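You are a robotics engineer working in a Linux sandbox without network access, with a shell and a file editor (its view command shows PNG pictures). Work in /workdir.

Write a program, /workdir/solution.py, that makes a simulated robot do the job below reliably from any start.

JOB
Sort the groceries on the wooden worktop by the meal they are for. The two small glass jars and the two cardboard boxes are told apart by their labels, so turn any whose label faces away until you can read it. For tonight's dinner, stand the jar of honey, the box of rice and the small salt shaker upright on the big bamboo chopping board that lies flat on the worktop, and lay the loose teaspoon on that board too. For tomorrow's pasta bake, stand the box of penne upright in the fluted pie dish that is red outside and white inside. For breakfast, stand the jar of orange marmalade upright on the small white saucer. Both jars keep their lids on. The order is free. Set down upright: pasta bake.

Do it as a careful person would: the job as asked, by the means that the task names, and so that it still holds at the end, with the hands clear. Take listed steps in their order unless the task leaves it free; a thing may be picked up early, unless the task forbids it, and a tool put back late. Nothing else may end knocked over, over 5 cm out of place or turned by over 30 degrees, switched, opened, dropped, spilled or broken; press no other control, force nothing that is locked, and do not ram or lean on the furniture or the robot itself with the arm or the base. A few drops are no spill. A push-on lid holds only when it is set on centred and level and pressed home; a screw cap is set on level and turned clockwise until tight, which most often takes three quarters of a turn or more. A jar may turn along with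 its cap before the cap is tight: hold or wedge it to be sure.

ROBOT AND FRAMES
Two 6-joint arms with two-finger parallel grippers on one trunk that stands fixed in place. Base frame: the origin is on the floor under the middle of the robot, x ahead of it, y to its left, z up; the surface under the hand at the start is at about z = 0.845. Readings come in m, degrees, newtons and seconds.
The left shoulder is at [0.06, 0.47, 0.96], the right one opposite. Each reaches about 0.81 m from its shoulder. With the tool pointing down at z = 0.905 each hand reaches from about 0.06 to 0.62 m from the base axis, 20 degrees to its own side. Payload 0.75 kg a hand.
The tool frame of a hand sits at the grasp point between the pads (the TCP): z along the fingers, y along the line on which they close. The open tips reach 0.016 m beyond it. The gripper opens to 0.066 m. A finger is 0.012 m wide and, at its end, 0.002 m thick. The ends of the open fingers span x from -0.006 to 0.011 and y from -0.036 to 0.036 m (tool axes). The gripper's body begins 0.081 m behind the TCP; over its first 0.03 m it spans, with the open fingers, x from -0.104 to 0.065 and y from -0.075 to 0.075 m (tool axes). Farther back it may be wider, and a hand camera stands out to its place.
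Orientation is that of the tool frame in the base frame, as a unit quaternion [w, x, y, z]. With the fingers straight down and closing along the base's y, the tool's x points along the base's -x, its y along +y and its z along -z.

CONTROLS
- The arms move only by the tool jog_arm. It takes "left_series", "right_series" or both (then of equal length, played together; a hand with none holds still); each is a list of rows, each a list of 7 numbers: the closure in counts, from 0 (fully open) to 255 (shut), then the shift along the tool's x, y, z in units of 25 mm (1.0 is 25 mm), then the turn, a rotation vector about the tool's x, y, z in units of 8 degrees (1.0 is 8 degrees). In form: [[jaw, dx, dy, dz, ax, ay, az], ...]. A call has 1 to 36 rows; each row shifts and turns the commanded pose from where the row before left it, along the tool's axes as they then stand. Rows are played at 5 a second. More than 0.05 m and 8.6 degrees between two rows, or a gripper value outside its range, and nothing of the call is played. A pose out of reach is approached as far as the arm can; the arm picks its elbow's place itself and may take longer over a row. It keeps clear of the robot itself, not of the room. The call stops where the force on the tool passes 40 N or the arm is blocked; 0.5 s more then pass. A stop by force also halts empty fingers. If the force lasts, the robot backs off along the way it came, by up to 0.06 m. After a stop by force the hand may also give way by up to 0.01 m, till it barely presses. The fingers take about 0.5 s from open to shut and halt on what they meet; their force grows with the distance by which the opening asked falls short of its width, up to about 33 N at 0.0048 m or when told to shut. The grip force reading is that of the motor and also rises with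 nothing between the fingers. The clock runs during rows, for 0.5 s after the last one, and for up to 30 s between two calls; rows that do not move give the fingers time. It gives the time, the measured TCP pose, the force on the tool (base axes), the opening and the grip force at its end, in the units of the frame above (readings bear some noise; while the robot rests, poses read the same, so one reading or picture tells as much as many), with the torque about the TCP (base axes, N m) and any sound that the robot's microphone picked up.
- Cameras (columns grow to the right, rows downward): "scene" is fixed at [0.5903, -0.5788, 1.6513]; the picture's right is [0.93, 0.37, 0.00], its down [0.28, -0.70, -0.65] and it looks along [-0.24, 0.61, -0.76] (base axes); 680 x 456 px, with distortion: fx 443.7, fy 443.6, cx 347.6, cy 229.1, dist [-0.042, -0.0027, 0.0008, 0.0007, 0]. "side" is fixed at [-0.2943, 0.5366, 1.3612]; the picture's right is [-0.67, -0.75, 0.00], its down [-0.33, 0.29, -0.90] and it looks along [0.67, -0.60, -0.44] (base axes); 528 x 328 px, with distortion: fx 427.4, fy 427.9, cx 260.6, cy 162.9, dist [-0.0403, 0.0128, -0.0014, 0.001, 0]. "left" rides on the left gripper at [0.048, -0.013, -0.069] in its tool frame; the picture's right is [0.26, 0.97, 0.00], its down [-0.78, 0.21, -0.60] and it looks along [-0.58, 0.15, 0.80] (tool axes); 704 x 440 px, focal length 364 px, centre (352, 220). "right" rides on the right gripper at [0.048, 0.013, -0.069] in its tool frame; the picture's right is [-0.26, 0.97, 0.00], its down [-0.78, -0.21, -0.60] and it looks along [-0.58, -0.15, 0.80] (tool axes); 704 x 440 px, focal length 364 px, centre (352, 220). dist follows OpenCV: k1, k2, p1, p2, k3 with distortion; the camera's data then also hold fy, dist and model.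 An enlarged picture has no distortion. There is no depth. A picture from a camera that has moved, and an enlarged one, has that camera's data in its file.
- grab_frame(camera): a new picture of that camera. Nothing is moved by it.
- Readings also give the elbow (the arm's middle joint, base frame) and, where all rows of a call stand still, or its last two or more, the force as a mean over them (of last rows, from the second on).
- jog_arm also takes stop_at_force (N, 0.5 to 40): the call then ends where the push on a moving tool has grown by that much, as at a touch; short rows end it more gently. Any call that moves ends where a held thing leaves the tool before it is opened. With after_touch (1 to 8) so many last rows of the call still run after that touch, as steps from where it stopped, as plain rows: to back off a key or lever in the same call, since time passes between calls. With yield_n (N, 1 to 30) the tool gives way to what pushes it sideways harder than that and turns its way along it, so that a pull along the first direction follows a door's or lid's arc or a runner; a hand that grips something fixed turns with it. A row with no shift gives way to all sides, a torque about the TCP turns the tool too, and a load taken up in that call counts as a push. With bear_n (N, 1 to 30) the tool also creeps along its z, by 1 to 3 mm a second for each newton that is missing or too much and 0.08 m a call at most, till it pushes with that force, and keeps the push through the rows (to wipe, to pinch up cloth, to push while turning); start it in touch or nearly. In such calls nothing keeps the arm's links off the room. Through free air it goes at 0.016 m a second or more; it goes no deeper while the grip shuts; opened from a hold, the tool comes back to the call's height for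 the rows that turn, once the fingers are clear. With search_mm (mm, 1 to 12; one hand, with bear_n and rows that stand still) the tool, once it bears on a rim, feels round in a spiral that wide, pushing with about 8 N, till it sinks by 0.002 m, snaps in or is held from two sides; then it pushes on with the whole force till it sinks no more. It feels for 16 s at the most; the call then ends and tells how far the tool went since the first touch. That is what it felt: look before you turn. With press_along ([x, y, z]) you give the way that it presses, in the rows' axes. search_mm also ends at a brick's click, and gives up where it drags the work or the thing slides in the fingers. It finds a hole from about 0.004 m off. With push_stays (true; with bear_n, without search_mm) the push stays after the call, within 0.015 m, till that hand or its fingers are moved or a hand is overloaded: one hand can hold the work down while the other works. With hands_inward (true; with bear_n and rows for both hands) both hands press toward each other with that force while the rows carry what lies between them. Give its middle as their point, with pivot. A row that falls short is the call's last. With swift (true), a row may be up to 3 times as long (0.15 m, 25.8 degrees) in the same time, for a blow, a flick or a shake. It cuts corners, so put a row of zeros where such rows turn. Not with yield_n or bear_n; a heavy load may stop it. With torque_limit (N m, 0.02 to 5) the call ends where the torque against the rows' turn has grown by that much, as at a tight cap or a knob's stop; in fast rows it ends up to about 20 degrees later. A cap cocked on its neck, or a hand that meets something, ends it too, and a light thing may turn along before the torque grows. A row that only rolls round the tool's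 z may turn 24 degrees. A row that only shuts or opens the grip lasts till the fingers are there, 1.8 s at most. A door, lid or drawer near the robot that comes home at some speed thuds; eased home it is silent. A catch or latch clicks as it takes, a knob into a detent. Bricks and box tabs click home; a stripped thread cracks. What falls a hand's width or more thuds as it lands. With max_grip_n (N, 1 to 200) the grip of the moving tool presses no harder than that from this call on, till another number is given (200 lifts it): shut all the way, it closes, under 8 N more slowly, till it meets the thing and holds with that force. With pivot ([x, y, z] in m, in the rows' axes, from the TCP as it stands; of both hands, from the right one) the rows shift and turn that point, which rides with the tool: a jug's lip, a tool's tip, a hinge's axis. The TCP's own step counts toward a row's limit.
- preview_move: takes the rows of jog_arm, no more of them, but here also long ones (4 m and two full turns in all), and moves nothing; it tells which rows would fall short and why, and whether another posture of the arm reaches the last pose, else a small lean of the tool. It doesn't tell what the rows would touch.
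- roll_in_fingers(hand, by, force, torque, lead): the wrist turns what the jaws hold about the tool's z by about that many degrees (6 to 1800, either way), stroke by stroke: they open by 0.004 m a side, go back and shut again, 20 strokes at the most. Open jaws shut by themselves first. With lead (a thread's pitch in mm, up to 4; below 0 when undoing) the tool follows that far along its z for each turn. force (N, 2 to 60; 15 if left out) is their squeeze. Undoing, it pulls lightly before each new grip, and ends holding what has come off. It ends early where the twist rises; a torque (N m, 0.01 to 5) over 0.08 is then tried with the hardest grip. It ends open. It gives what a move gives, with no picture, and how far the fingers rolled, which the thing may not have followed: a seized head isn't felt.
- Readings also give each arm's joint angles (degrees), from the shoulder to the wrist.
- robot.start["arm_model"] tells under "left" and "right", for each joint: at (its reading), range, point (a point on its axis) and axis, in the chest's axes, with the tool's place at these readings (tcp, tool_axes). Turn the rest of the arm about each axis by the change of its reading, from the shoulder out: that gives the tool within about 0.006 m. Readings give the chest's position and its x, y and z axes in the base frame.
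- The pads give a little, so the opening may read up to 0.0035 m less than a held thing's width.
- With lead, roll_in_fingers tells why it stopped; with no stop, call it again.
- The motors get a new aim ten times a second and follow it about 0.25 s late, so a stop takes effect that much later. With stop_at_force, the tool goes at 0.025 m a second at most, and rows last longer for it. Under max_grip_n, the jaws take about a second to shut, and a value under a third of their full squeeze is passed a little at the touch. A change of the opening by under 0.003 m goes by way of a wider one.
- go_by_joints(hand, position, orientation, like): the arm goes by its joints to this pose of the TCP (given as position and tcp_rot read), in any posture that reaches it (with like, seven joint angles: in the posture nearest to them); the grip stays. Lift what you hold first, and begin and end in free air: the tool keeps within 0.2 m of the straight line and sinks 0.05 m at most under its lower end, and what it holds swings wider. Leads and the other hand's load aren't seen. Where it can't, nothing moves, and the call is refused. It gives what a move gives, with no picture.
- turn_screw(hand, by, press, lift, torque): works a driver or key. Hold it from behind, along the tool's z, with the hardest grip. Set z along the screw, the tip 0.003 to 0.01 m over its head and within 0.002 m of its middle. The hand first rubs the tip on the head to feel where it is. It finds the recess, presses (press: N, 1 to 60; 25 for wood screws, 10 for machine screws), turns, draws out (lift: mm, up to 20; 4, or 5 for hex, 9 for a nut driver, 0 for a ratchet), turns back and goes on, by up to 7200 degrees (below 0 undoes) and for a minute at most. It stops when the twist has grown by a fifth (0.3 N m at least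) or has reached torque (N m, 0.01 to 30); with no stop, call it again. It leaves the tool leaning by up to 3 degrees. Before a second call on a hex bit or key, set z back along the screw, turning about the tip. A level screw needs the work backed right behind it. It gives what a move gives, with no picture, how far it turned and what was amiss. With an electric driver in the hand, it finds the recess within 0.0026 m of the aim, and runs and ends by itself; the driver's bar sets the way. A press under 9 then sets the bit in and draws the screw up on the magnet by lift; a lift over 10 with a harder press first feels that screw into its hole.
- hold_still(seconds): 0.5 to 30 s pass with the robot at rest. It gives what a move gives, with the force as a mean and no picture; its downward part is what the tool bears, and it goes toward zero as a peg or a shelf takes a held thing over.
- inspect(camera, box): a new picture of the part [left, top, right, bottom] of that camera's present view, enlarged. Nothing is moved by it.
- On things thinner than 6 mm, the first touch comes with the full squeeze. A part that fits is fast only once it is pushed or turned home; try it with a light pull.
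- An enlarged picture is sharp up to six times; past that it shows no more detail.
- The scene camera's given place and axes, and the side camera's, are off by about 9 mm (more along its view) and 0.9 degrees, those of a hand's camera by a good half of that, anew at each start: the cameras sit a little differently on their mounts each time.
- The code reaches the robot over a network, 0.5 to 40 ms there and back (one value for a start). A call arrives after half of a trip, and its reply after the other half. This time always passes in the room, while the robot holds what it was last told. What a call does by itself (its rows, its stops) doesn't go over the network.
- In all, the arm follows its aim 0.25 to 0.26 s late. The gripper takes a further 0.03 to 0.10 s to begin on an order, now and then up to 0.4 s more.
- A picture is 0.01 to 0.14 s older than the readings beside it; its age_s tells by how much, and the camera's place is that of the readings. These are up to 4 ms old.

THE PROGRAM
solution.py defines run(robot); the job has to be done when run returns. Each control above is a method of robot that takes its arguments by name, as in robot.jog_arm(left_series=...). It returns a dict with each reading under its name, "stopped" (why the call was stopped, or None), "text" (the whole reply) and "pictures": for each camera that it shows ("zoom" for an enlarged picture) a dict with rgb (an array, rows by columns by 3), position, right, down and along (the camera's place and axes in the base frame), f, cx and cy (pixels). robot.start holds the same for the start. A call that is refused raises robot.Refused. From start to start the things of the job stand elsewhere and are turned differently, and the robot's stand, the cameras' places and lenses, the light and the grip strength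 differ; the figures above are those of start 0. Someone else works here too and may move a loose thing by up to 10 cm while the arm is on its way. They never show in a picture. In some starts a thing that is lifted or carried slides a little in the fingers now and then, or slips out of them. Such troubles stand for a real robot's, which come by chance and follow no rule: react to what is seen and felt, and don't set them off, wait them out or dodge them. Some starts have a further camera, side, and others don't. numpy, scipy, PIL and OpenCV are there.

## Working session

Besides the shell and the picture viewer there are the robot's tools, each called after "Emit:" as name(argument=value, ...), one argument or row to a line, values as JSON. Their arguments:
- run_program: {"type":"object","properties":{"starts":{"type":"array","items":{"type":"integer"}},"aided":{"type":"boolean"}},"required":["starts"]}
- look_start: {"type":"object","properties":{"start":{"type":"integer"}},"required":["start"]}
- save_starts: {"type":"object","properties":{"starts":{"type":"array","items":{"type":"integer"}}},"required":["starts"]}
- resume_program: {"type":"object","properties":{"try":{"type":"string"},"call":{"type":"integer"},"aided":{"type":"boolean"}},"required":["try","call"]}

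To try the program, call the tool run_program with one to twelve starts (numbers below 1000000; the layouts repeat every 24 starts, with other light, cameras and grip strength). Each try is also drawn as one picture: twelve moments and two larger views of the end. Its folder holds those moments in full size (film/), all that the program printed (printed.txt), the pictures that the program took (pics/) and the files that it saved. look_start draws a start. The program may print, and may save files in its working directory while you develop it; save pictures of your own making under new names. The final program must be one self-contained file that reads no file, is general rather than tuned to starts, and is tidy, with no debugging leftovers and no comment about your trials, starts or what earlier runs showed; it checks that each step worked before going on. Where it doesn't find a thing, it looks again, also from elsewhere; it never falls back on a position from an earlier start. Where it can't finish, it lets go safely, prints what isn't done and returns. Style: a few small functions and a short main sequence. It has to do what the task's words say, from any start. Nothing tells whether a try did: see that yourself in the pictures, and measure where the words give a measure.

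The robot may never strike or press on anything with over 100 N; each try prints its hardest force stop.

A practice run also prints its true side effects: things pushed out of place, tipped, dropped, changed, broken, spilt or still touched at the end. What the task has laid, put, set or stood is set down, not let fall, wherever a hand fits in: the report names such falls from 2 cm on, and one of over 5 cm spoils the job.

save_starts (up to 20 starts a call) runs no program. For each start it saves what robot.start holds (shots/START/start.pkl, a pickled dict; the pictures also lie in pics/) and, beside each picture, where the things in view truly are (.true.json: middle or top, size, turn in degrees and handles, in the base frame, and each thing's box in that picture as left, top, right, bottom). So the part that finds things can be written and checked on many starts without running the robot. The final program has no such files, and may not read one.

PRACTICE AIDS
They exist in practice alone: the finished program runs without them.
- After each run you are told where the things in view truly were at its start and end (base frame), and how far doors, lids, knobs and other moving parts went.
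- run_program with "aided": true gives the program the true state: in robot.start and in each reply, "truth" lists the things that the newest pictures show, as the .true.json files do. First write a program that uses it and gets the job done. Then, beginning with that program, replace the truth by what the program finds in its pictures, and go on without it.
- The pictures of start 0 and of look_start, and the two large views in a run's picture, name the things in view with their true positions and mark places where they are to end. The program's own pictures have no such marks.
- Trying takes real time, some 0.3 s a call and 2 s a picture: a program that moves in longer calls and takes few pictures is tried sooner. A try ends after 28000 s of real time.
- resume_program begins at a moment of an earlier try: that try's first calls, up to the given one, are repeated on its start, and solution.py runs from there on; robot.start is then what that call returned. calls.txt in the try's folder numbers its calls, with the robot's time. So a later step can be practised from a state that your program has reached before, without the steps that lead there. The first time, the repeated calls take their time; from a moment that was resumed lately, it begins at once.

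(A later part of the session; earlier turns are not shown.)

```bash
cd /workdir && mkdir -p bak/src_026 && cp src/*.py bak/src_026/ && wc -l src/*.py && cat src/a_core.py
```

```text
  429 src/a_core.py
  302 src/b_things.py
  284 src/c_plan.py
  293 src/d_job.py
 1308 total
"""Sort the groceries on the worktop by the meal they are for.

The hand cameras are calibrated on the fingers and on the grain of the worktop. Things are
found in views from above, measured again from close by, carried low and set down by touch.
"""
import itertools
from collections import Counter
from dataclasses import dataclass, replace

import cv2
import numpy as np
from scipy import ndimage
from scipy.optimize import least_squares
from scipy.spatial.transform import Rotation

TABLE = 0.845
BOARD_HEIGHT = 0.018
UP = np.array([0.0, 0.0, 1.0])


class Setback(Exception):
    """A step did not work out; the job goes on after a fresh look."""


# ---------------------------------------------------------------- kinematics

SIDE = {"left": -1, "right": 1}
UPPER_ARM, FOREARM, HAND, ELBOW_SET = 0.30585, 0.3, 0.1997, 11.23
JOINT_MIN = np.array([-120, -70, 28, -150, 8, -171])
JOINT_MAX = np.array([120, 66, 160, 150, 122, 171])


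def spin(axis, degrees):
    """Rotation matrices about the x (0), y (1) or z (2) axis."""
    angle = np.radians(degrees)
    rot = np.zeros(np.shape(angle) + (3, 3))
    i, k = (axis + 1) % 3, (axis + 2) % 3
    rot[..., axis, axis] = 1
    rot[..., i, i] = rot[..., k, k] = np.cos(angle)
    rot[..., k, i], rot[..., i, k] = np.sin(angle), -np.sin(angle)
    return rot


def tool_axes(heading, lean):
    """Fingers closing level and leaning from straight down toward heading, camera on top."""
    return spin(2, np.add(heading, 180)) @ spin(1, np.add(lean, 180))


def wrap(degrees, period=360):
    return (degrees + period / 2) % period - period / 2


def bearing(vector):
    return np.degrees(np.arctan2(vector[..., 1], vector[..., 0]))


def shoulder(hand):
    return np.array([0.06, -0.47 * SIDE[hand], 0.96])


def forward(hand, joints):
    """TCP position and tool axes for six joint angles."""
    waist, lift, elbow, roll, bend, twist = np.moveaxis(joints, -1, 0)
    base = spin(2, SIDE[hand] * waist)
    upper, fore = base @ spin(1, lift + ELBOW_SET), base @ spin(1, lift + elbow)
    rot = fore @ spin(2, SIDE[hand] * roll) @ spin(1, bend) @ spin(2, SIDE[hand] * twist)
    return shoulder(hand) + (UPPER_ARM * upper + FOREARM * fore + HAND * rot)[..., 2], rot


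def inverse(hand, pos, rot):
    """Joint angles for TCP poses, NaN where the arm is too short."""
    wrist = pos - HAND * rot[..., 2] - shoulder(hand)
    span = np.linalg.norm(wrist, axis=-1)
    with np.errstate(invalid="ignore"):
        slope, near, far = np.degrees(np.arccos([
            wrist[..., 2] / span,
            (span**2 + UPPER_ARM**2 - FOREARM**2) / (2 * span * UPPER_ARM),
            (span**2 + FOREARM**2 - UPPER_ARM**2) / (2 * span * FOREARM)]))
    rest = spin(1, -slope - far) @ spin(2, -bearing(wrist)) @ rot
    return np.stack([
        SIDE[hand] * bearing(wrist), slope - near - ELBOW_SET, near + far + ELBOW_SET,
        SIDE[hand] * bearing(rest[..., 2]), np.degrees(np.arccos(rest[..., 2, 2].clip(-1, 1))),
        SIDE[hand] * bearing(rest[..., 2, :] * [-1, 1, 1])], -1)


def reachable(joints):
    return ((joints > JOINT_MIN) & (joints < JOINT_MAX)).all(-1)


def straight(start, end, step, turn_step):
    """Poses along the straight line between two poses, both ends included."""
    turn = Rotation.from_matrix(end[1] @ start[1].T).as_rotvec(degrees=True)
    count = max(np.linalg.norm(end[0] - start[0]) / step, np.linalg.norm(turn) / turn_step)
    share = np.linspace(0, 1, int(count) + 2)[:, None]
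    return (start[0] + share * (end[0] - start[0]),
            Rotation.from_rotvec(share * turn, degrees=True).as_matrix() @ start[1])


def way_up(hand, joints):
    """Joint angles that lift the hand over everything: straight up, else by the shoulder."""
    path = [joints]
    while (pose := forward(hand, path[-1]))[0][2] < TABLE + 0.32 and len(path) < 40:
        step = inverse(hand, pose[0] + 0.025 * UP, pose[1])
        smooth = reachable(step) and step[2] > 50 and abs(step - path[-1]).max() < 10
        path.append(step if smooth else path[-1] - [0, 2.5, 0, 0, 0, 0])


# ---------------------------------------------------------------- pictures

OPENING = 0.0662
# Outline of an open finger as its camera sees it (tool axes): back, tip and inner edge.
FINGER_EDGES = np.array([[[16.06, 48.84, -20], [9.85, 36.26, 10]],
                         [[8, 32.56, 13.83], [1, 32.56, 13.83]],
                         [[-1.94, 32.93, 10], [-16.13, 36.79, -30]]]) / 1000
FINGER_SHAPE = np.array([[22.3, 61.4, -50], [9.6, 34.6, 13.9], [9.6, 32.5, 13.9],
                         [-0.6, 32.5, 13.9], [-30.3, 40.7, -70], [-10, 80, -70]]) / 1000
JOINT_OFFSET = np.array([0.7, 0.7, 0.7, 3.0, 3.0, 3.0])   # degrees by which readings may be off
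JOINT_PLAY = np.array([0.12, 0.12, 0.15, 0.4, 0.4, 0.4])  # and by which that varies with posture


def ramp(value, zero, one):
    return np.clip((value - zero) / (one - zero), 0, 1)


def colour_classes(rgb):
    """How much each pixel looks like each kind of surface, from 0 to 255."""
    smooth = cv2.GaussianBlur(rgb.astype(np.float32) / 255, (0, 0), 0.7)
    hue, sat, val = cv2.split(cv2.cvtColor(smooth, cv2.COLOR_RGB2HSV))
    yellow = (smooth[..., 1] - smooth[..., 2]) / (smooth[..., 0] + 0.01)
    gold = np.maximum(ramp(yellow, 0.42, 0.52), ramp(hue, 35, 41) * ramp(sat, 0.3, 0.45))
    gold *= ramp(hue, 62, 54) * ramp(val, 0.25, 0.4)
    grey = ramp(sat, 0.46, 0.26) * ramp(val, 0.1, 0.2)
    ink = ramp(sat, 0.2, 0.35) * ramp(val, 0.1, 0.16)
    green = ink * ramp(hue, 60, 75) * ramp(hue, 140, 125)
    teal = ink * ramp(hue, 135, 150) * ramp(hue, 215, 200)
    white = ramp(sat, 0.42, 0.26) * ramp(val, 0.3, 0.5)
    wood = ramp(abs(hue - 30), 10, 6) * ramp(abs(sat - 0.6), 0.26, 0.18) * ramp(val, 0.25, 0.35)
    orange = ramp(abs(hue - 26), 12, 8) * ramp(sat, 0.4, 0.65) * ramp(val, 0.2, 0.3)
    classes = {"gold": gold, "grey": grey, "white": white, "green": green, "teal": teal,
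               "card": np.minimum(white + green + teal, 1), "dark": ramp(val, 0.6, 0.35),
               "chrome": np.maximum(grey, ramp(val, 0.2, 0.1)),
               "wood": wood, "bright": val, "orange": orange}
    return {name: np.uint8(255 * share) for name, share in classes.items()}


def features(grey, mask, strip=200, overlap=20):
    """Places and descriptors of the strongest features, sought strip by strip to save memory."""
    found = [np.zeros((0, 132), np.float32)]
    for first in range(0, grey.shape[1] - 2 * overlap, strip):
        part = np.s_[:, first:first + strip + 2 * overlap]
        points, codes = cv2.SIFT_create(0, 3, 0.01, 20).detectAndCompute(grey[part], mask[part])
        found += [np.r_[p.response, first + p.pt[0] - 0.25, p.pt[1] - 0.25, 1, codes[i]]
                  for i, p in enumerate(points) if 0 <= p.pt[0] - overlap < strip]
    found = np.vstack(found, dtype=np.float32)
    return np.hsplit(found[np.argsort(-found[:, 0])[:1200], 1:], [3])


class View:
    """A hand camera's picture, placed by the joint readings plus their estimated errors."""

    def __init__(self, arm, picture, joints):
        self.arm, self.rgb, self.joints, self.width = arm, picture["rgb"], joints, arm.width
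        self.focal, self.centre = picture["f"], np.array([picture["cx"], picture["cy"]]) - 0.5
        self.place(arm.errors)
        self.classes = colour_classes(self.rgb)
        self.clear = self.beside_fingers()
        self.read_grain()

    def place(self, errors):
        self.errors = errors
        self.tcp, self.tool = forward(self.arm.name, self.joints + errors)
        self.pos, self.rot = self.tcp + self.tool @ self.arm.eye[0], self.tool @ self.arm.eye[1]

    def project(self, points):
        local = (points - self.pos) @ self.rot
        return self.centre + self.focal * local[..., :2] / np.maximum(local[..., 2:], 1e-3)

    def shade(self, colour, pixels):
        return sample(self.classes[colour], pixels) * (3 if colour == "bright" else 1) / 255

    def beside_fingers(self):
        mask = np.ones(self.rgb.shape[:2], np.uint8)
        for side in (1, -1):
            finger = (FINGER_SHAPE - [0, (OPENING - self.width) / 2, 0]) * [1, side, 1]
            cv2.fillPoly(mask, [self.project(self.tcp + finger @ self.tool.T).astype(np.int32)], 0)
        return cv2.erode(mask, np.ones((9, 9)), borderValue=0)

    def read_grain(self):
        """Lay the picture flat to find features of the wood; the board's grain runs crosswise."""
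        cells = np.c_[[0, 0.001, 0], [0.001, 0, 0], [0.15, -0.65, TABLE] - self.pos]
        warp = np.c_[self.focal * np.eye(3, 2), [*self.centre, 1]] @ self.rot.T @ cells
        grey = cv2.cvtColor(self.rgb, cv2.COLOR_RGB2GRAY)
        grey = cv2.GaussianBlur(grey, (0, 0), 0.0003 * self.focal / (self.pos[2] - TABLE))
        wood = np.uint8(cv2.blur(self.classes["wood"] * self.clear, (9, 9)) > 204)
        grey, wood = (cv2.warpPerspective(image, np.linalg.inv(warp), (1300, 800))
                      for image in (grey, wood))
        ahead, aside = np.abs(np.gradient(cv2.GaussianBlur(np.float32(grey), (0, 0), 1)))
        bamboo = np.uint8(cv2.GaussianBlur(np.sign(aside - ahead) * wood, (0, 0), 10) > 0)
        self.classes["bamboo"] = self.classes["wood"] * cv2.warpPerspective(
            bamboo, warp, self.clear.shape[::-1])
        spots, self.descriptors = features(grey, wood)
        self.rays = spots @ cells.T @ self.rot
        self.levels = TABLE + BOARD_HEIGHT * bamboo[tuple(spots[:, 1::-1].T.astype(int))]

    def grain_places(self):
        """Where the features lie, and how far away: x, y and range."""
        rays = self.rays @ self.rot.T
        rays *= (self.levels[:, None] - self.pos[2]) / rays[:, 2:]
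        return np.c_[self.pos[:2] + rays[:, :2], np.linalg.norm(rays, axis=1)]


def grid(step, z, xs, ys):
    return np.stack(np.meshgrid(np.arange(*xs, step), np.arange(*ys, step), z, indexing="ij"),
                    -1)[:, :, 0]


def sample(image, pixels):
    return cv2.remap(np.float32(image), np.float32(pixels).clip(-9, 9999), None, cv2.INTER_LINEAR)


def likeness(before, now, mask):
    """How well two pictures agree in and around a mask, but for where a black arm has come in."""
    one, other = (cv2.GaussianBlur(np.float32(rgb) + 10, (0, 0), 1) for rgb in (before, now))
    hidden = (other.max(-1) < 90) & (other.max(-1) < 0.6 * ndimage.minimum_filter(one.max(-1), 7))
    rows, columns = np.nonzero(ndimage.maximum_filter(mask, 5) > ndimage.maximum_filter(hidden, 19))
    one, other = (np.log(a / cv2.GaussianBlur(a, (0, 0), 2)) for a in (one, other))
    one, other = one[rows, columns].ravel(), np.pad(other, [(4, 4), (4, 4), (0, 0)])
    shifted = (other[rows + down, columns + right].ravel() for down, right in np.ndindex(9, 9))
    return max((one @ a + 0.3) / (np.linalg.norm(one) * np.linalg.norm(a) + 0.3) for a in shifted)


def eye_from_fingers(pictures, eye):
    """The camera's true place on the hand, from the outline of the open fingers."""
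    red = np.percentile([p["rgb"][..., 0] for p in pictures], 75, axis=0)
    labels, _ = ndimage.label(red > 0.58 * np.percentile(red, 75))
    room = labels == np.bincount(labels[labels > 0]).argmax()
    distance = np.where(room, ndimage.distance_transform_edt(room) - 0.5,
                        0.5 - ndimage.distance_transform_edt(~room))
    points = np.linspace(FINGER_EDGES[:, 0], FINGER_EDGES[:, 1], 30).reshape(-1, 3)
    points = np.vstack([points, points * [1, -1, 1]])
    focal, centre = pictures[0]["f"], [pictures[0]["cy"] - 0.5, pictures[0]["cx"] - 0.5]

    def moved(change):
        return eye[0] + change[:3], Rotation.from_rotvec(change[3:]).as_matrix() @ eye[1]

    def misfit(change, stiffness):
        pos, rot = moved(change)
        local = (points - pos) @ rot
        pixels = centre + focal * local[:, 1::-1] / local[:, 2:]
        off = ndimage.map_coordinates(distance, pixels.T, order=1, mode="nearest")
        return np.r_[off, change[3:] * stiffness]

    change = np.zeros(6)
    for loss, stiffness in (("linear", 1e4), ("soft_l1", 100)):
        change = least_squares(misfit, change, bounds=(-0.03, 0.03), x_scale=0.01, loss=loss,
                               args=(stiffness,)).x
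    return moved(change)


def match_grain(one, other, gate):
    """Indices of the grain features that two views share."""
    if min(len(one.rays), len(other.rays)) >= 12:
        found = cv2.BFMatcher().knnMatch(one.descriptors, other.descriptors, 2)
        pairs = np.array([(a.queryIdx, a.trainIdx) for a, b in found
                          if a.distance < 0.85 * b.distance], int).reshape(-1, 2)
        here, there = one.grain_places()[pairs[:, 0], :2], other.grain_places()[pairs[:, 1], :2]
        near = np.linalg.norm(here - there, axis=1) < gate
        if near.sum() >= 12:
            _, agree = cv2.findHomography(1000 * here[near], 1000 * there[near], cv2.RANSAC, 1.5)
            if agree is not None and agree.sum() >= 12:
                return pairs[near][agree.ravel() > 0].T
    return np.zeros((2, 0), int)


def grain_slopes(view):
    """How a view's features move on the worktop for each degree of joint error."""
    errors, places, slopes = view.errors, view.grain_places(), []
    for nudge in 0.01 * np.eye(6):
        view.place(errors + nudge)
        slopes.append((view.grain_places() - places) / 0.01)
    view.place(errors)
    return np.stack(slopes, -1)


def register(views, anchors, spread, gate):
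    """Adjust the views' joint errors till their wood grain agrees, also with the anchors'."""
    every = views + anchors
    links = [(i, k, *match_grain(every[i], every[k], gate))
             for i in range(len(views)) for k in range(i + 1, len(every))]
    prior, first, size = np.linalg.inv(spread), np.ravel([v.errors for v in views]), len(spread)
    change = np.zeros(size)
    for tolerance in np.geomspace(gate / 2, 0.0005, 12):
        places, slopes = [v.grain_places() for v in every], [grain_slopes(v) for v in views]
        slopes += [np.zeros((len(v.rays), 3, 6)) for v in anchors]
        normal, pull = np.zeros((6 * len(every),) * 2), np.zeros(6 * len(every))
        for i, k, mine, theirs in links:
            ranges = places[i][mine, 2:] + places[k][theirs, 2:]
            gap = (places[i][mine, :2] - places[k][theirs, :2]) / ranges
            slope = np.concatenate([slopes[i][mine], slopes[k][theirs] * [[-1], [-1], [1]]], -1)
            slope = (slope[:, :2] - gap[..., None] * slope[:, 2:]) / ranges[..., None]
            weight = 2e6 / (1 + (gap**2).sum(1) / tolerance**2) / (1 + len(mine) / 20)
            index = np.r_[6 * i:6 * i + 6, 6 * k:6 * k + 6]
            normal[np.ix_(index, index)] += np.einsum("n,nij,nik->jk", weight, slope, slope)
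            pull[index] -= np.einsum("n,nij,ni->j", weight, slope, gap)
        change += np.linalg.solve(normal[:size, :size] + prior, pull[:size] - prior @ change)
        for view, errors in zip(views, (first + change).reshape(-1, 6)):
            view.place(errors)
    return sum(len(link[2]) for link in links)


# ---------------------------------------------------------------- arms

SAG = np.array([0, 2.3, 1.0, 1.2, 1.2, 0])       # degrees for each m of lever
LOAD_SAG = np.array([0, 2.1, 2.4, 8, 8, 0])      # the same for each kg held
FRICTION = np.array([0.2, 0.5, 0.33, 0.22, 0.22, 0.25])  # degrees by which a joint trails its aim
SHUT = 255


class Arm:
    """One arm, moved in true poses: joint errors, sag and friction are allowed for."""

    def __init__(self, robot, name):
        self.robot, self.name = robot, name
        self.errors, self.drift, self.lead = np.zeros((3, 6))
        self.jaw, self.load, self.gain = 0, 0.0, 1.0
        self.read(robot.start)
        self.aim = pos, rot = forward(name, self.joints)
        camera = robot.start["pictures"][name]
        axes = Rotation.from_matrix(np.transpose([camera[k] for k in ("right", "down", "along")]))
        self.eye = rot.T @ (camera["position"] - pos), rot.T @ axes.as_matrix()

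    def read(self, reply):
        rot = Rotation.from_quat(np.roll(reply[f"{self.name}_tcp_rot"], -1)).as_matrix()
        coarse = np.delete(reply[f"{self.name}_joint angles"], 2)
        fine = inverse(self.name, np.array(reply[f"{self.name}_position"]), rot)
        self.joints = fine if abs(fine - coarse).max() < 1 else coarse
        self.width = reply[f"{self.name}_gripper_width"]
        self.force = np.array(reply.get(f"{self.name}_mean force", reply[f"{self.name}_ft_force"]))

    def pose(self):
        return forward(self.name, self.joints + self.errors)

    def sag(self, joints):
        """Degrees by which each joint gives way under the arm's weight and its load."""
        nudged = forward(self.name, joints[..., None, :] + np.eye(7, 6))[0][..., 2]
        return (SAG + self.load * LOAD_SAG) * np.degrees(nudged[..., 6:] - nudged[..., :6])

    def swing(self, goal):
        """Go to a posture by the joints, or in an arch if that is refused; only for free air."""
        joints = np.clip(goal - self.errors - self.sag(goal), JOINT_MIN - 1, JOINT_MAX + 1)
        aim = forward(self.name, joints)
        self.drift, self.lead = np.zeros((2, 6))
        try:
            self.finish(self.robot.go_by_joints(
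                hand=self.name, position=aim[0].tolist(), like=np.insert(joints, 2, 0).tolist(),
                orientation=np.roll(Rotation.from_matrix(aim[1]).as_quat(), 1).tolist()), aim)
        except self.robot.Refused:
            path = np.linspace(self.joints + self.errors, goal, 36)
            path[:, 1] -= 15 * np.sin(np.linspace(0, np.pi, 36))
            self.follow(path, relax=False, learn=0)

    def finish(self, reply, aim):
        """Take in a move's readings. False if it was cut short."""
        self.read(reply)
        halted = reply["stopped"] or "out of reach" in reply["text"]
        self.aim = forward(self.name, self.joints) if halted else aim
        return not halted

    def play(self, joints):
        """Aim at these joint angles in turn, five a second. False if that was cut short."""
        aims = [self.aim]
        for aim in zip(*forward(self.name, joints)):
            aims += list(zip(*straight(aims[-1], aim, 0.045, 8)))[1:]
        rows = [[self.jaw, *((pos - old_pos) @ old_rot / 0.025).tolist(),
                 *(Rotation.from_matrix(old_rot.T @ rot).as_rotvec(degrees=True) / 8).tolist()]
                for (old_pos, old_rot), (pos, rot) in zip(aims, aims[1:])]
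        for first in range(0, len(rows), 36):
            reply = self.robot.jog_arm(**{f"{self.name}_series": rows[first:first + 36]})
            if not self.finish(reply, aims[:first + 37][-1]):
                return False
        return True

    def follow(self, path, relax=True, learn=0.6):
        """Track joint angles, leading each joint by its friction; relax ends with them at ease."""
        joints = path - self.errors
        if np.isnan(joints).any() or abs(np.diff(joints, axis=0)).max() > 90:
            return False
        sag = self.sag(joints)
        easy = joints - sag - self.drift
        lead, aims = self.lead, []
        for move, rest, weight in zip(np.diff(joints, axis=0), easy[1:], abs(sag[1:])):
            lead = np.clip(lead + move / 0.1, -1, 1)
            aims.append(rest + lead * (FRICTION + 0.45 * weight))
        self.lead = np.zeros(6) if relax else lead
        done = self.play(np.array(aims + [aims[-1], easy[-1]] * relax))
        if done:
            self.drift = np.clip(self.drift + learn * (self.joints - joints[-1]), -1.5, 1.5)
        return done

    def move(self, pos, rot, step=0.02):
        return self.follow(inverse(self.name, *straight(self.pose(), (pos, rot), step, 5)))

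    def grip(self, opening):
        jaw = round(SHUT * (1 - opening / OPENING))
        if jaw != self.jaw:
            self.jaw = jaw
            self.read(self.robot.jog_arm(**{f"{self.name}_series": [[jaw, 0, 0, 0, 0, 0, 0]] * 3}))

    def picture(self):
        self.read(self.robot.hold_still(seconds=0.5))
        picture = self.robot.grab_frame(camera=self.name)["pictures"][self.name]
        return picture | {"rgb": cv2.convertScaleAbs(picture["rgb"], alpha=self.gain)}

    def set_exposure(self):
        """Scale this camera's pictures so that the wood is as bright as in any other's."""
        rgb = self.picture()["rgb"]
        self.gain *= 170 / np.average(rgb[..., 0], weights=colour_classes(rgb)["wood"] + 0.01)


# Poses of the left hand as x, y, z, heading and lean; those of the right are mirrored.
LOW_LOOKOUTS = [(0.17, 0.06, 1.14, 165, 0), (0.43, 0.35, 1.15, 78, 0), (0.17, 0.3, 1.14, 160, 0)]
LOOKOUTS = [(0.29, 0.13, 1.33, -25, 55), (0.35, 0.31, 1.35, 10, 45), (0.39, 0.24, 1.35, -15, 50),
            (0.44, 0.36, 1.33, -40, 50), (0.38, 0.38, 1.33, -65, 55), (0.29, 0.43, 1.35, -57, 69)]
REST = LOOKOUTS[-1]


def posture(hand, x, y, z, heading, lean):
    return inverse(hand, np.array([x, -SIDE[hand] * y, z]), tool_axes(-SIDE[hand] * heading, lean))
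```

```bash
cd /workdir && cat src/b_things.py
```

```text
# ---------------------------------------------------------------- things

def rings(*profile):
    """Points of a round body from (radius, height) pairs."""
    round_ = spin(2, np.arange(0, 360, 6))[..., 0]
    return np.vstack([radius * round_ + height * UP for radius, height in profile])


def slab(length, width, *heights):
    return np.array(list(itertools.product((-length / 2, length / 2), (-width / 2, width / 2),
                                           heights)))


@dataclass(eq=False)
class Thing:
    """A thing's shape and colours and, once it is found, its place."""
    name: str
    form: str
    size: tuple
    parts: list             # convex parts as (colour class, points)
    ink: str = None         # colour class of the lower part of its label
    floor: float = 0.0      # height at which things stand on it
    pos: np.ndarray = None  # middle of its foot
    yaw: float = 0.0        # way of its length; for a jar, the way its label faces
    match: float = 0.0

    @property
    def round(self):
        return self.size[0] == self.size[1]

    def placed(self, points):
        return self.pos + points @ spin(2, self.yaw).T

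    def hull(self):
        length, width, height = self.size
        if self.round:
            return rings((width / 2, 0), (width / 2, height))
        return slab(length, width, 0, height)

    def beyond_rim(self, points):
        """Level distance from its footprint, negative inside."""
        local = abs((points - self.pos) @ spin(2, self.yaw))[..., :2]
        if self.round:
            return np.linalg.norm(local, axis=-1) - self.size[0] / 2
        over = local - np.array(self.size[:2]) / 2
        return np.linalg.norm(over.clip(0), axis=-1) + over.max(-1).clip(max=0)

    def distance(self, points):
        beside = self.beyond_rim(points)
        top = np.interp(beside, (-0.035, -0.015), (self.floor or self.size[2], self.size[2]))
        above = points[..., 2] - self.pos[2] - top
        return np.hypot(beside.clip(0), above.clip(0)) + np.maximum(beside, above).clip(max=0)


def carton(name, length, width, height, mouth, ink):
    parts = [("dark", slab(*mouth, height + 0.001)),
             ("card", slab(length - 0.003, width - 0.003, 0.002, height - 0.02))]
    return Thing(name, "box", (length, width, height), parts, ink)


def jar(name, width, height, lid, ink):
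    parts = [("gold", rings((lid / 2, height - 0.014), (lid / 2, height - 0.0015)))]
    return Thing(name, "jar", (width, width, height), parts, ink)


def dish(name, width, height, rim):
    return Thing(name, "base", (width, width, height), [("white", rings((rim, height)))],
                 floor=0.008)


SPOON_BOWL = rings((1, 0.01)) * [0.0225, 0.0145, 1] + [0.0475, 0, 0]
SPOON_HANDLE = np.array([[-0.07, -0.005, 0.003], [-0.07, 0.005, 0.003],
                         [0.025, -0.0025, 0.012], [0.025, 0.0025, 0.012]])
# Tall things come first, as they hide the others.
KINDS = [
    carton("penne", 0.122, 0.056, 0.19, (0.105, 0.04), "green"),
    carton("rice", 0.115, 0.048, 0.17, (0.103, 0.034), "teal"),
    jar("marmalade", 0.072, 0.106, 0.061, "orange"),
    jar("honey", 0.07, 0.099, 0.0598, "white"),
    dish("pie dish", 0.253, 0.045, 0.126),
    dish("saucer", 0.149, 0.02, 0.075),
    Thing("salt", "shaker", (0.042, 0.042, 0.088),
          [("chrome", rings((0.0163, 0.077), (0.0137, 0.084), (0.004, 0.088))),
           ("grey", rings((0.0195, 0.008), (0.0165, 0.05)))]),
    Thing("board", "base", (0.36, 0.238, BOARD_HEIGHT),
          [("bamboo", slab(0.35, 0.238, BOARD_HEIGHT)),
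           ("bright", slab(0.36, 0.238, BOARD_HEIGHT))], floor=BOARD_HEIGHT),
    Thing("teaspoon", "spoon", (0.14, 0.029, 0.014),
          [("grey", SPOON_BOWL), ("grey", SPOON_HANDLE)]),
]
KIND = {kind.name: kind for kind in KINDS}
FALLEN = [Thing("salt", "fallen", (0.088, 0.042, 0.042), [
    ("grey", rings(*profile) @ spin(1, 93).T + [-0.044, 0, 0.021])
    for profile in ([(0.013, 0.074), (0.009, 0.085)], [(0.019, 0.005), (0.0165, 0.055)])])]


def floor_height(points, things):
    """Height of what a thing would stand on at these places."""
    height = np.full(points.shape[:-1], TABLE)
    for base in things:
        if base.floor:
            height = np.where(base.beyond_rim(points) < 0, TABLE + base.floor, height)
    return height


def silhouette(thing, view):
    mask = np.zeros_like(view.clear)
    pixels = view.project(thing.placed(thing.hull())).clip(-9999, 9999).astype(np.int32)
    return cv2.fillConvexPoly(mask, cv2.convexHull(pixels), 1)


def outline(thing, points, view):
    """Points along a part's outline in a view, with their outward directions in the picture."""
    corners = thing.placed(points)
    corners = corners[cv2.convexHull(view.project(corners).astype(np.float32),
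                                     returnPoints=False).ravel()]
    corners = np.vstack([corners, corners[:1]])
    run_up = np.r_[0, np.linalg.norm(np.diff(corners, axis=0), axis=1).cumsum()]
    at = (np.arange(80) + 0.5) / 80 * run_up[-1]
    along = np.diff(view.project(corners), axis=0)[np.searchsorted(run_up, at) - 1]
    outward = along[:, ::-1] * [1, -1] / np.linalg.norm(along, axis=1, keepdims=True)
    return np.transpose([np.interp(at, run_up, c) for c in corners.T]), outward


def edge_evidence(thing, view, clear, reach):
    """For outline points: the edge strength at 41 offsets, and the offset for a change of pose."""
    for colour, points in thing.parts:
        spots, outward = outline(thing, points, view)
        pixels = view.project(spots)
        stride = np.maximum(reach / 12 * view.focal / np.linalg.norm(spots - view.pos, axis=1), 0.5)
        line = pixels[:, None] + np.arange(-25, 26)[:, None] * (stride[:, None] * outward)[:, None]
        in_sight = sample(clear, line)
        seen = in_sight[:, 18:33].min(1) > 0.9
        strength = ndimage.correlate1d(view.shade(colour, line), [0.2] * 5 + [0] + [-0.2] * 5)
        strength *= ndimage.minimum_filter1d(in_sight, 11)
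        motions = [*np.eye(3), np.radians(np.cross(UP, spots - thing.pos))]
        shifts = [((view.project(spots + 1e-4 * m) - pixels) * outward).sum(1) / 1e-4 / stride
                  for m in motions]
        yield strength[seen, 5:-5].clip(0), np.transpose(shifts)[seen]


def fit(thing, views, masks=None, reach=0.01, free_height=False):
    """Shift and turn a thing till its outline lies on the edges in the views."""
    masks = masks or [view.clear for view in views]
    for span in (reach, reach / 2, reach / 5, reach / 15):
        found = [e for v, m in zip(views, masks) for e in edge_evidence(thing, v, m, span)]
        strength, shifts = (np.vstack(column) for column in zip(*found))
        if len(strength) < 15:
            return replace(thing, match=0.0)
        steps = np.linspace(-span, span, 9)
        turns = [0] if thing.round else np.degrees(steps / (thing.size[0] / 2))
        rises = steps if free_height else [0]
        changes = np.array(list(itertools.product(steps, steps, rises, turns)))
        offsets = changes @ shifts.T + 20
        rows = np.broadcast_to(np.arange(len(strength)), offsets.shape)
        scores = sample(strength, np.stack([offsets, rows], -1)).mean(1)
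        *shift, turn = changes[scores.argmax()]
        thing = replace(thing, pos=thing.pos + shift, yaw=thing.yaw + turn, match=scores.max())
    return thing


CELL = 0.0025


def stencils(kind, yaw):
    """For each part, a filter that weighs its footprint against a band around it."""
    half = int(np.hypot(*kind.size[:2]) / 2 / CELL) + 7
    for colour, points in kind.parts:
        cells = (points @ spin(2, yaw).T)[:, 1::-1] / CELL + half
        inside = cv2.fillConvexPoly(np.zeros((2 * half + 1,) * 2, np.float32),
                                    cv2.convexHull(cells.round().astype(np.int32)), 1)
        band = cv2.dilate(inside, cv2.getStructuringElement(cv2.MORPH_ELLIPSE, (11, 11))) - inside
        contrast = 0.5 if colour in ("card", "bright") else 1
        yield inside / inside.sum() - contrast * band / band.sum()


def candidates(kind, views, masks, bases):
    """The few places where the views agree best with a kind of thing."""
    cells = grid(CELL, TABLE, (0.13, 0.95 if kind.floor else 0.82), (-0.58, 0.62))
    cells[..., 2] = floor_height(cells, bases)
    layers = []
    for colour, points in kind.parts:
        votes, voters = 0, 0.3
        for view, mask in zip(views, masks):
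            pixels = view.project(cells + points[:, 2].mean() * UP)
            in_sight = sample(mask, pixels)
            votes, voters = votes + in_sight * view.shade(colour, pixels), voters + in_sight
        layers.append(votes / voters)
    yaws = [0] if kind.round else range(0, 180 if kind.form in ("box", "base") else 360, 6)
    best, best_yaw = np.zeros((2, *cells.shape[:2]))
    for yaw in yaws:
        score = np.min([cv2.filter2D(layer, -1, stencil)
                        for layer, stencil in zip(layers, stencils(kind, yaw))], 0)
        best, best_yaw = np.maximum(score, best), np.where(score > best, yaw, best_yaw)
    peaks = np.argwhere((best > 0) & (best == ndimage.maximum_filter(best, 21)))
    for i, k in peaks[np.argsort(-best[tuple(peaks.T)])[:4]]:
        yield replace(kind, pos=cells[i, k], yaw=best_yaw[i, k], match=best[i, k])


def masked(views, things):
    """For each view, the part that neither the fingers nor these things hide."""
    return [view.clear * np.prod([1 - cv2.dilate(silhouette(thing, view), np.ones((5, 5)))
                                  for thing in things if thing.name != "board"], 0, np.uint8)
            for view in views]


def open_sight(views, thing, others):
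    """For each view, the part where nothing stands between the camera and a thing."""
    return [masked([view], [other for other in others if thing.floor or
                            (other.pos - thing.pos)[:2] @ (view.pos - thing.pos)[:2] > 0])[0]
            for view in views]


def plausible(thing, known):
    """A thing is not where a like one stands, and can only have fallen on its way to the board."""
    if thing.form == "fallen":
        return "board" in known and known["board"].beyond_rim(thing.pos) < 0.18
    alike = [other for other in known.values() if other.form == thing.form]
    return all(other.beyond_rim(thing.pos) > 0 for other in alike)


def search(kind, views, masks, bases, known):
    """The best plausible match for a kind of thing, or None."""
    options = [(0.06, None)]
    guesses = [guess for shape in KINDS + FALLEN if shape.name == kind.name
               for guess in candidates(shape, views, masks, bases) if plausible(guess, known)]
    for guess, reach in itertools.product(guesses, (0.01, 0.025) if kind.form == "box" else [0.01]):
        thing = fit(guess, views, masks, reach, free_height=kind.form == "jar")
        height_agrees = ramp(abs(thing.pos[2] - guess.pos[2]), 0.016, 0.002)
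        if thing.match > 0.2:
            options.append((guess.match * thing.match * height_agrees, thing))
    thing = max(options, key=lambda option: option[0])[1]
    if thing and thing.form == "jar":
        thing.yaw = label_direction(thing, views, masks)
    return thing


def track(views, expected):
    """Those of the expected things that the views confirm, by name."""
    found = {}
    for name in (name for name in KIND if name in expected):
        thing = fit(expected[name], views, open_sight(views, expected[name], found.values()))
        if thing.match > (0.22 if thing.form == "box" else 0.3):
            found[name] = thing
    return found


def find(views, expected):
    """All things of the job that the views show, by name."""
    kept, found = track(views, expected), {}
    for kind in KINDS:
        bases = [] if kind.floor else (expected | kept | found).values()
        thing = kept.get(kind.name) or search(kind, views, masked(views, found.values()),
                                              bases, kept)
        if thing:
            found[kind.name] = thing
    for thing in found.values():
        if not thing.floor:
            thing.pos[2] = floor_height(thing.pos, found.values())
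    return found


def paint(spots, normals, colour, views, masks):
    """How well points of a surface are seen, and that weight times their colour class."""
    seen = painted = 0
    for view, mask in zip(views, masks):
        pixels, sight = view.project(spots), view.pos - spots
        distance = np.linalg.norm(sight, axis=-1)
        weight = sample(mask, pixels) * ramp((normals * sight).sum(-1) / distance, 0.2, 0.6)
        seen += weight
        painted += weight * view.shade(colour, pixels)
    return seen, painted


def label_direction(jar_, views, masks):
    """The way that the middle of a jar's white label faces."""
    angles = np.arange(0, 360, 5)
    normals = spin(2, angles)[:, None, :, 0]
    spots = jar_.pos + normals * jar_.size[0] / 2 + np.linspace(0.04, 0.054, 5)[:, None] * UP
    seen, white = (a.sum(1) for a in paint(spots, normals, "white", views, masks))
    label = np.interp(abs(wrap(angles - angles[:, None])), (0, 90, 110, 180), (1.3, 1, -1, -1.3))
    return angles[(label @ ((white - 0.35 * seen) / (seen + 1))).argmax()]


def read_label(thing, views, masks):
    """The name that a box's or jar's label shows, or None if it cannot be read."""
    if thing.form == "jar":
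        normals = spin(2, np.arange(-40, 41, 5))[:, None, :, 0]
        spots = normals * thing.size[0] / 2
    else:
        normals = np.repeat([[[0, 1, 0]], [[0, -1, 0]]], 11, 0)
        spots = normals * thing.size[1] / 2
        spots[:, 0, 0] = np.tile(np.linspace(-0.05, 0.05, 11), 2)
    spots = thing.placed(spots + np.linspace(0.014, 0.03, 5)[:, None] * UP)
    shares = {}
    for kind in (kind for kind in KINDS if kind.form == thing.form):
        seen, inked = paint(spots, normals @ spin(2, thing.yaw).T, kind.ink, views, masks)
        shares[kind.name] = inked.sum() / (seen.sum() + 10)
    less, more = sorted(shares, key=shares.get)
    return more if shares[more] > shares[less] + 0.15 else None
```

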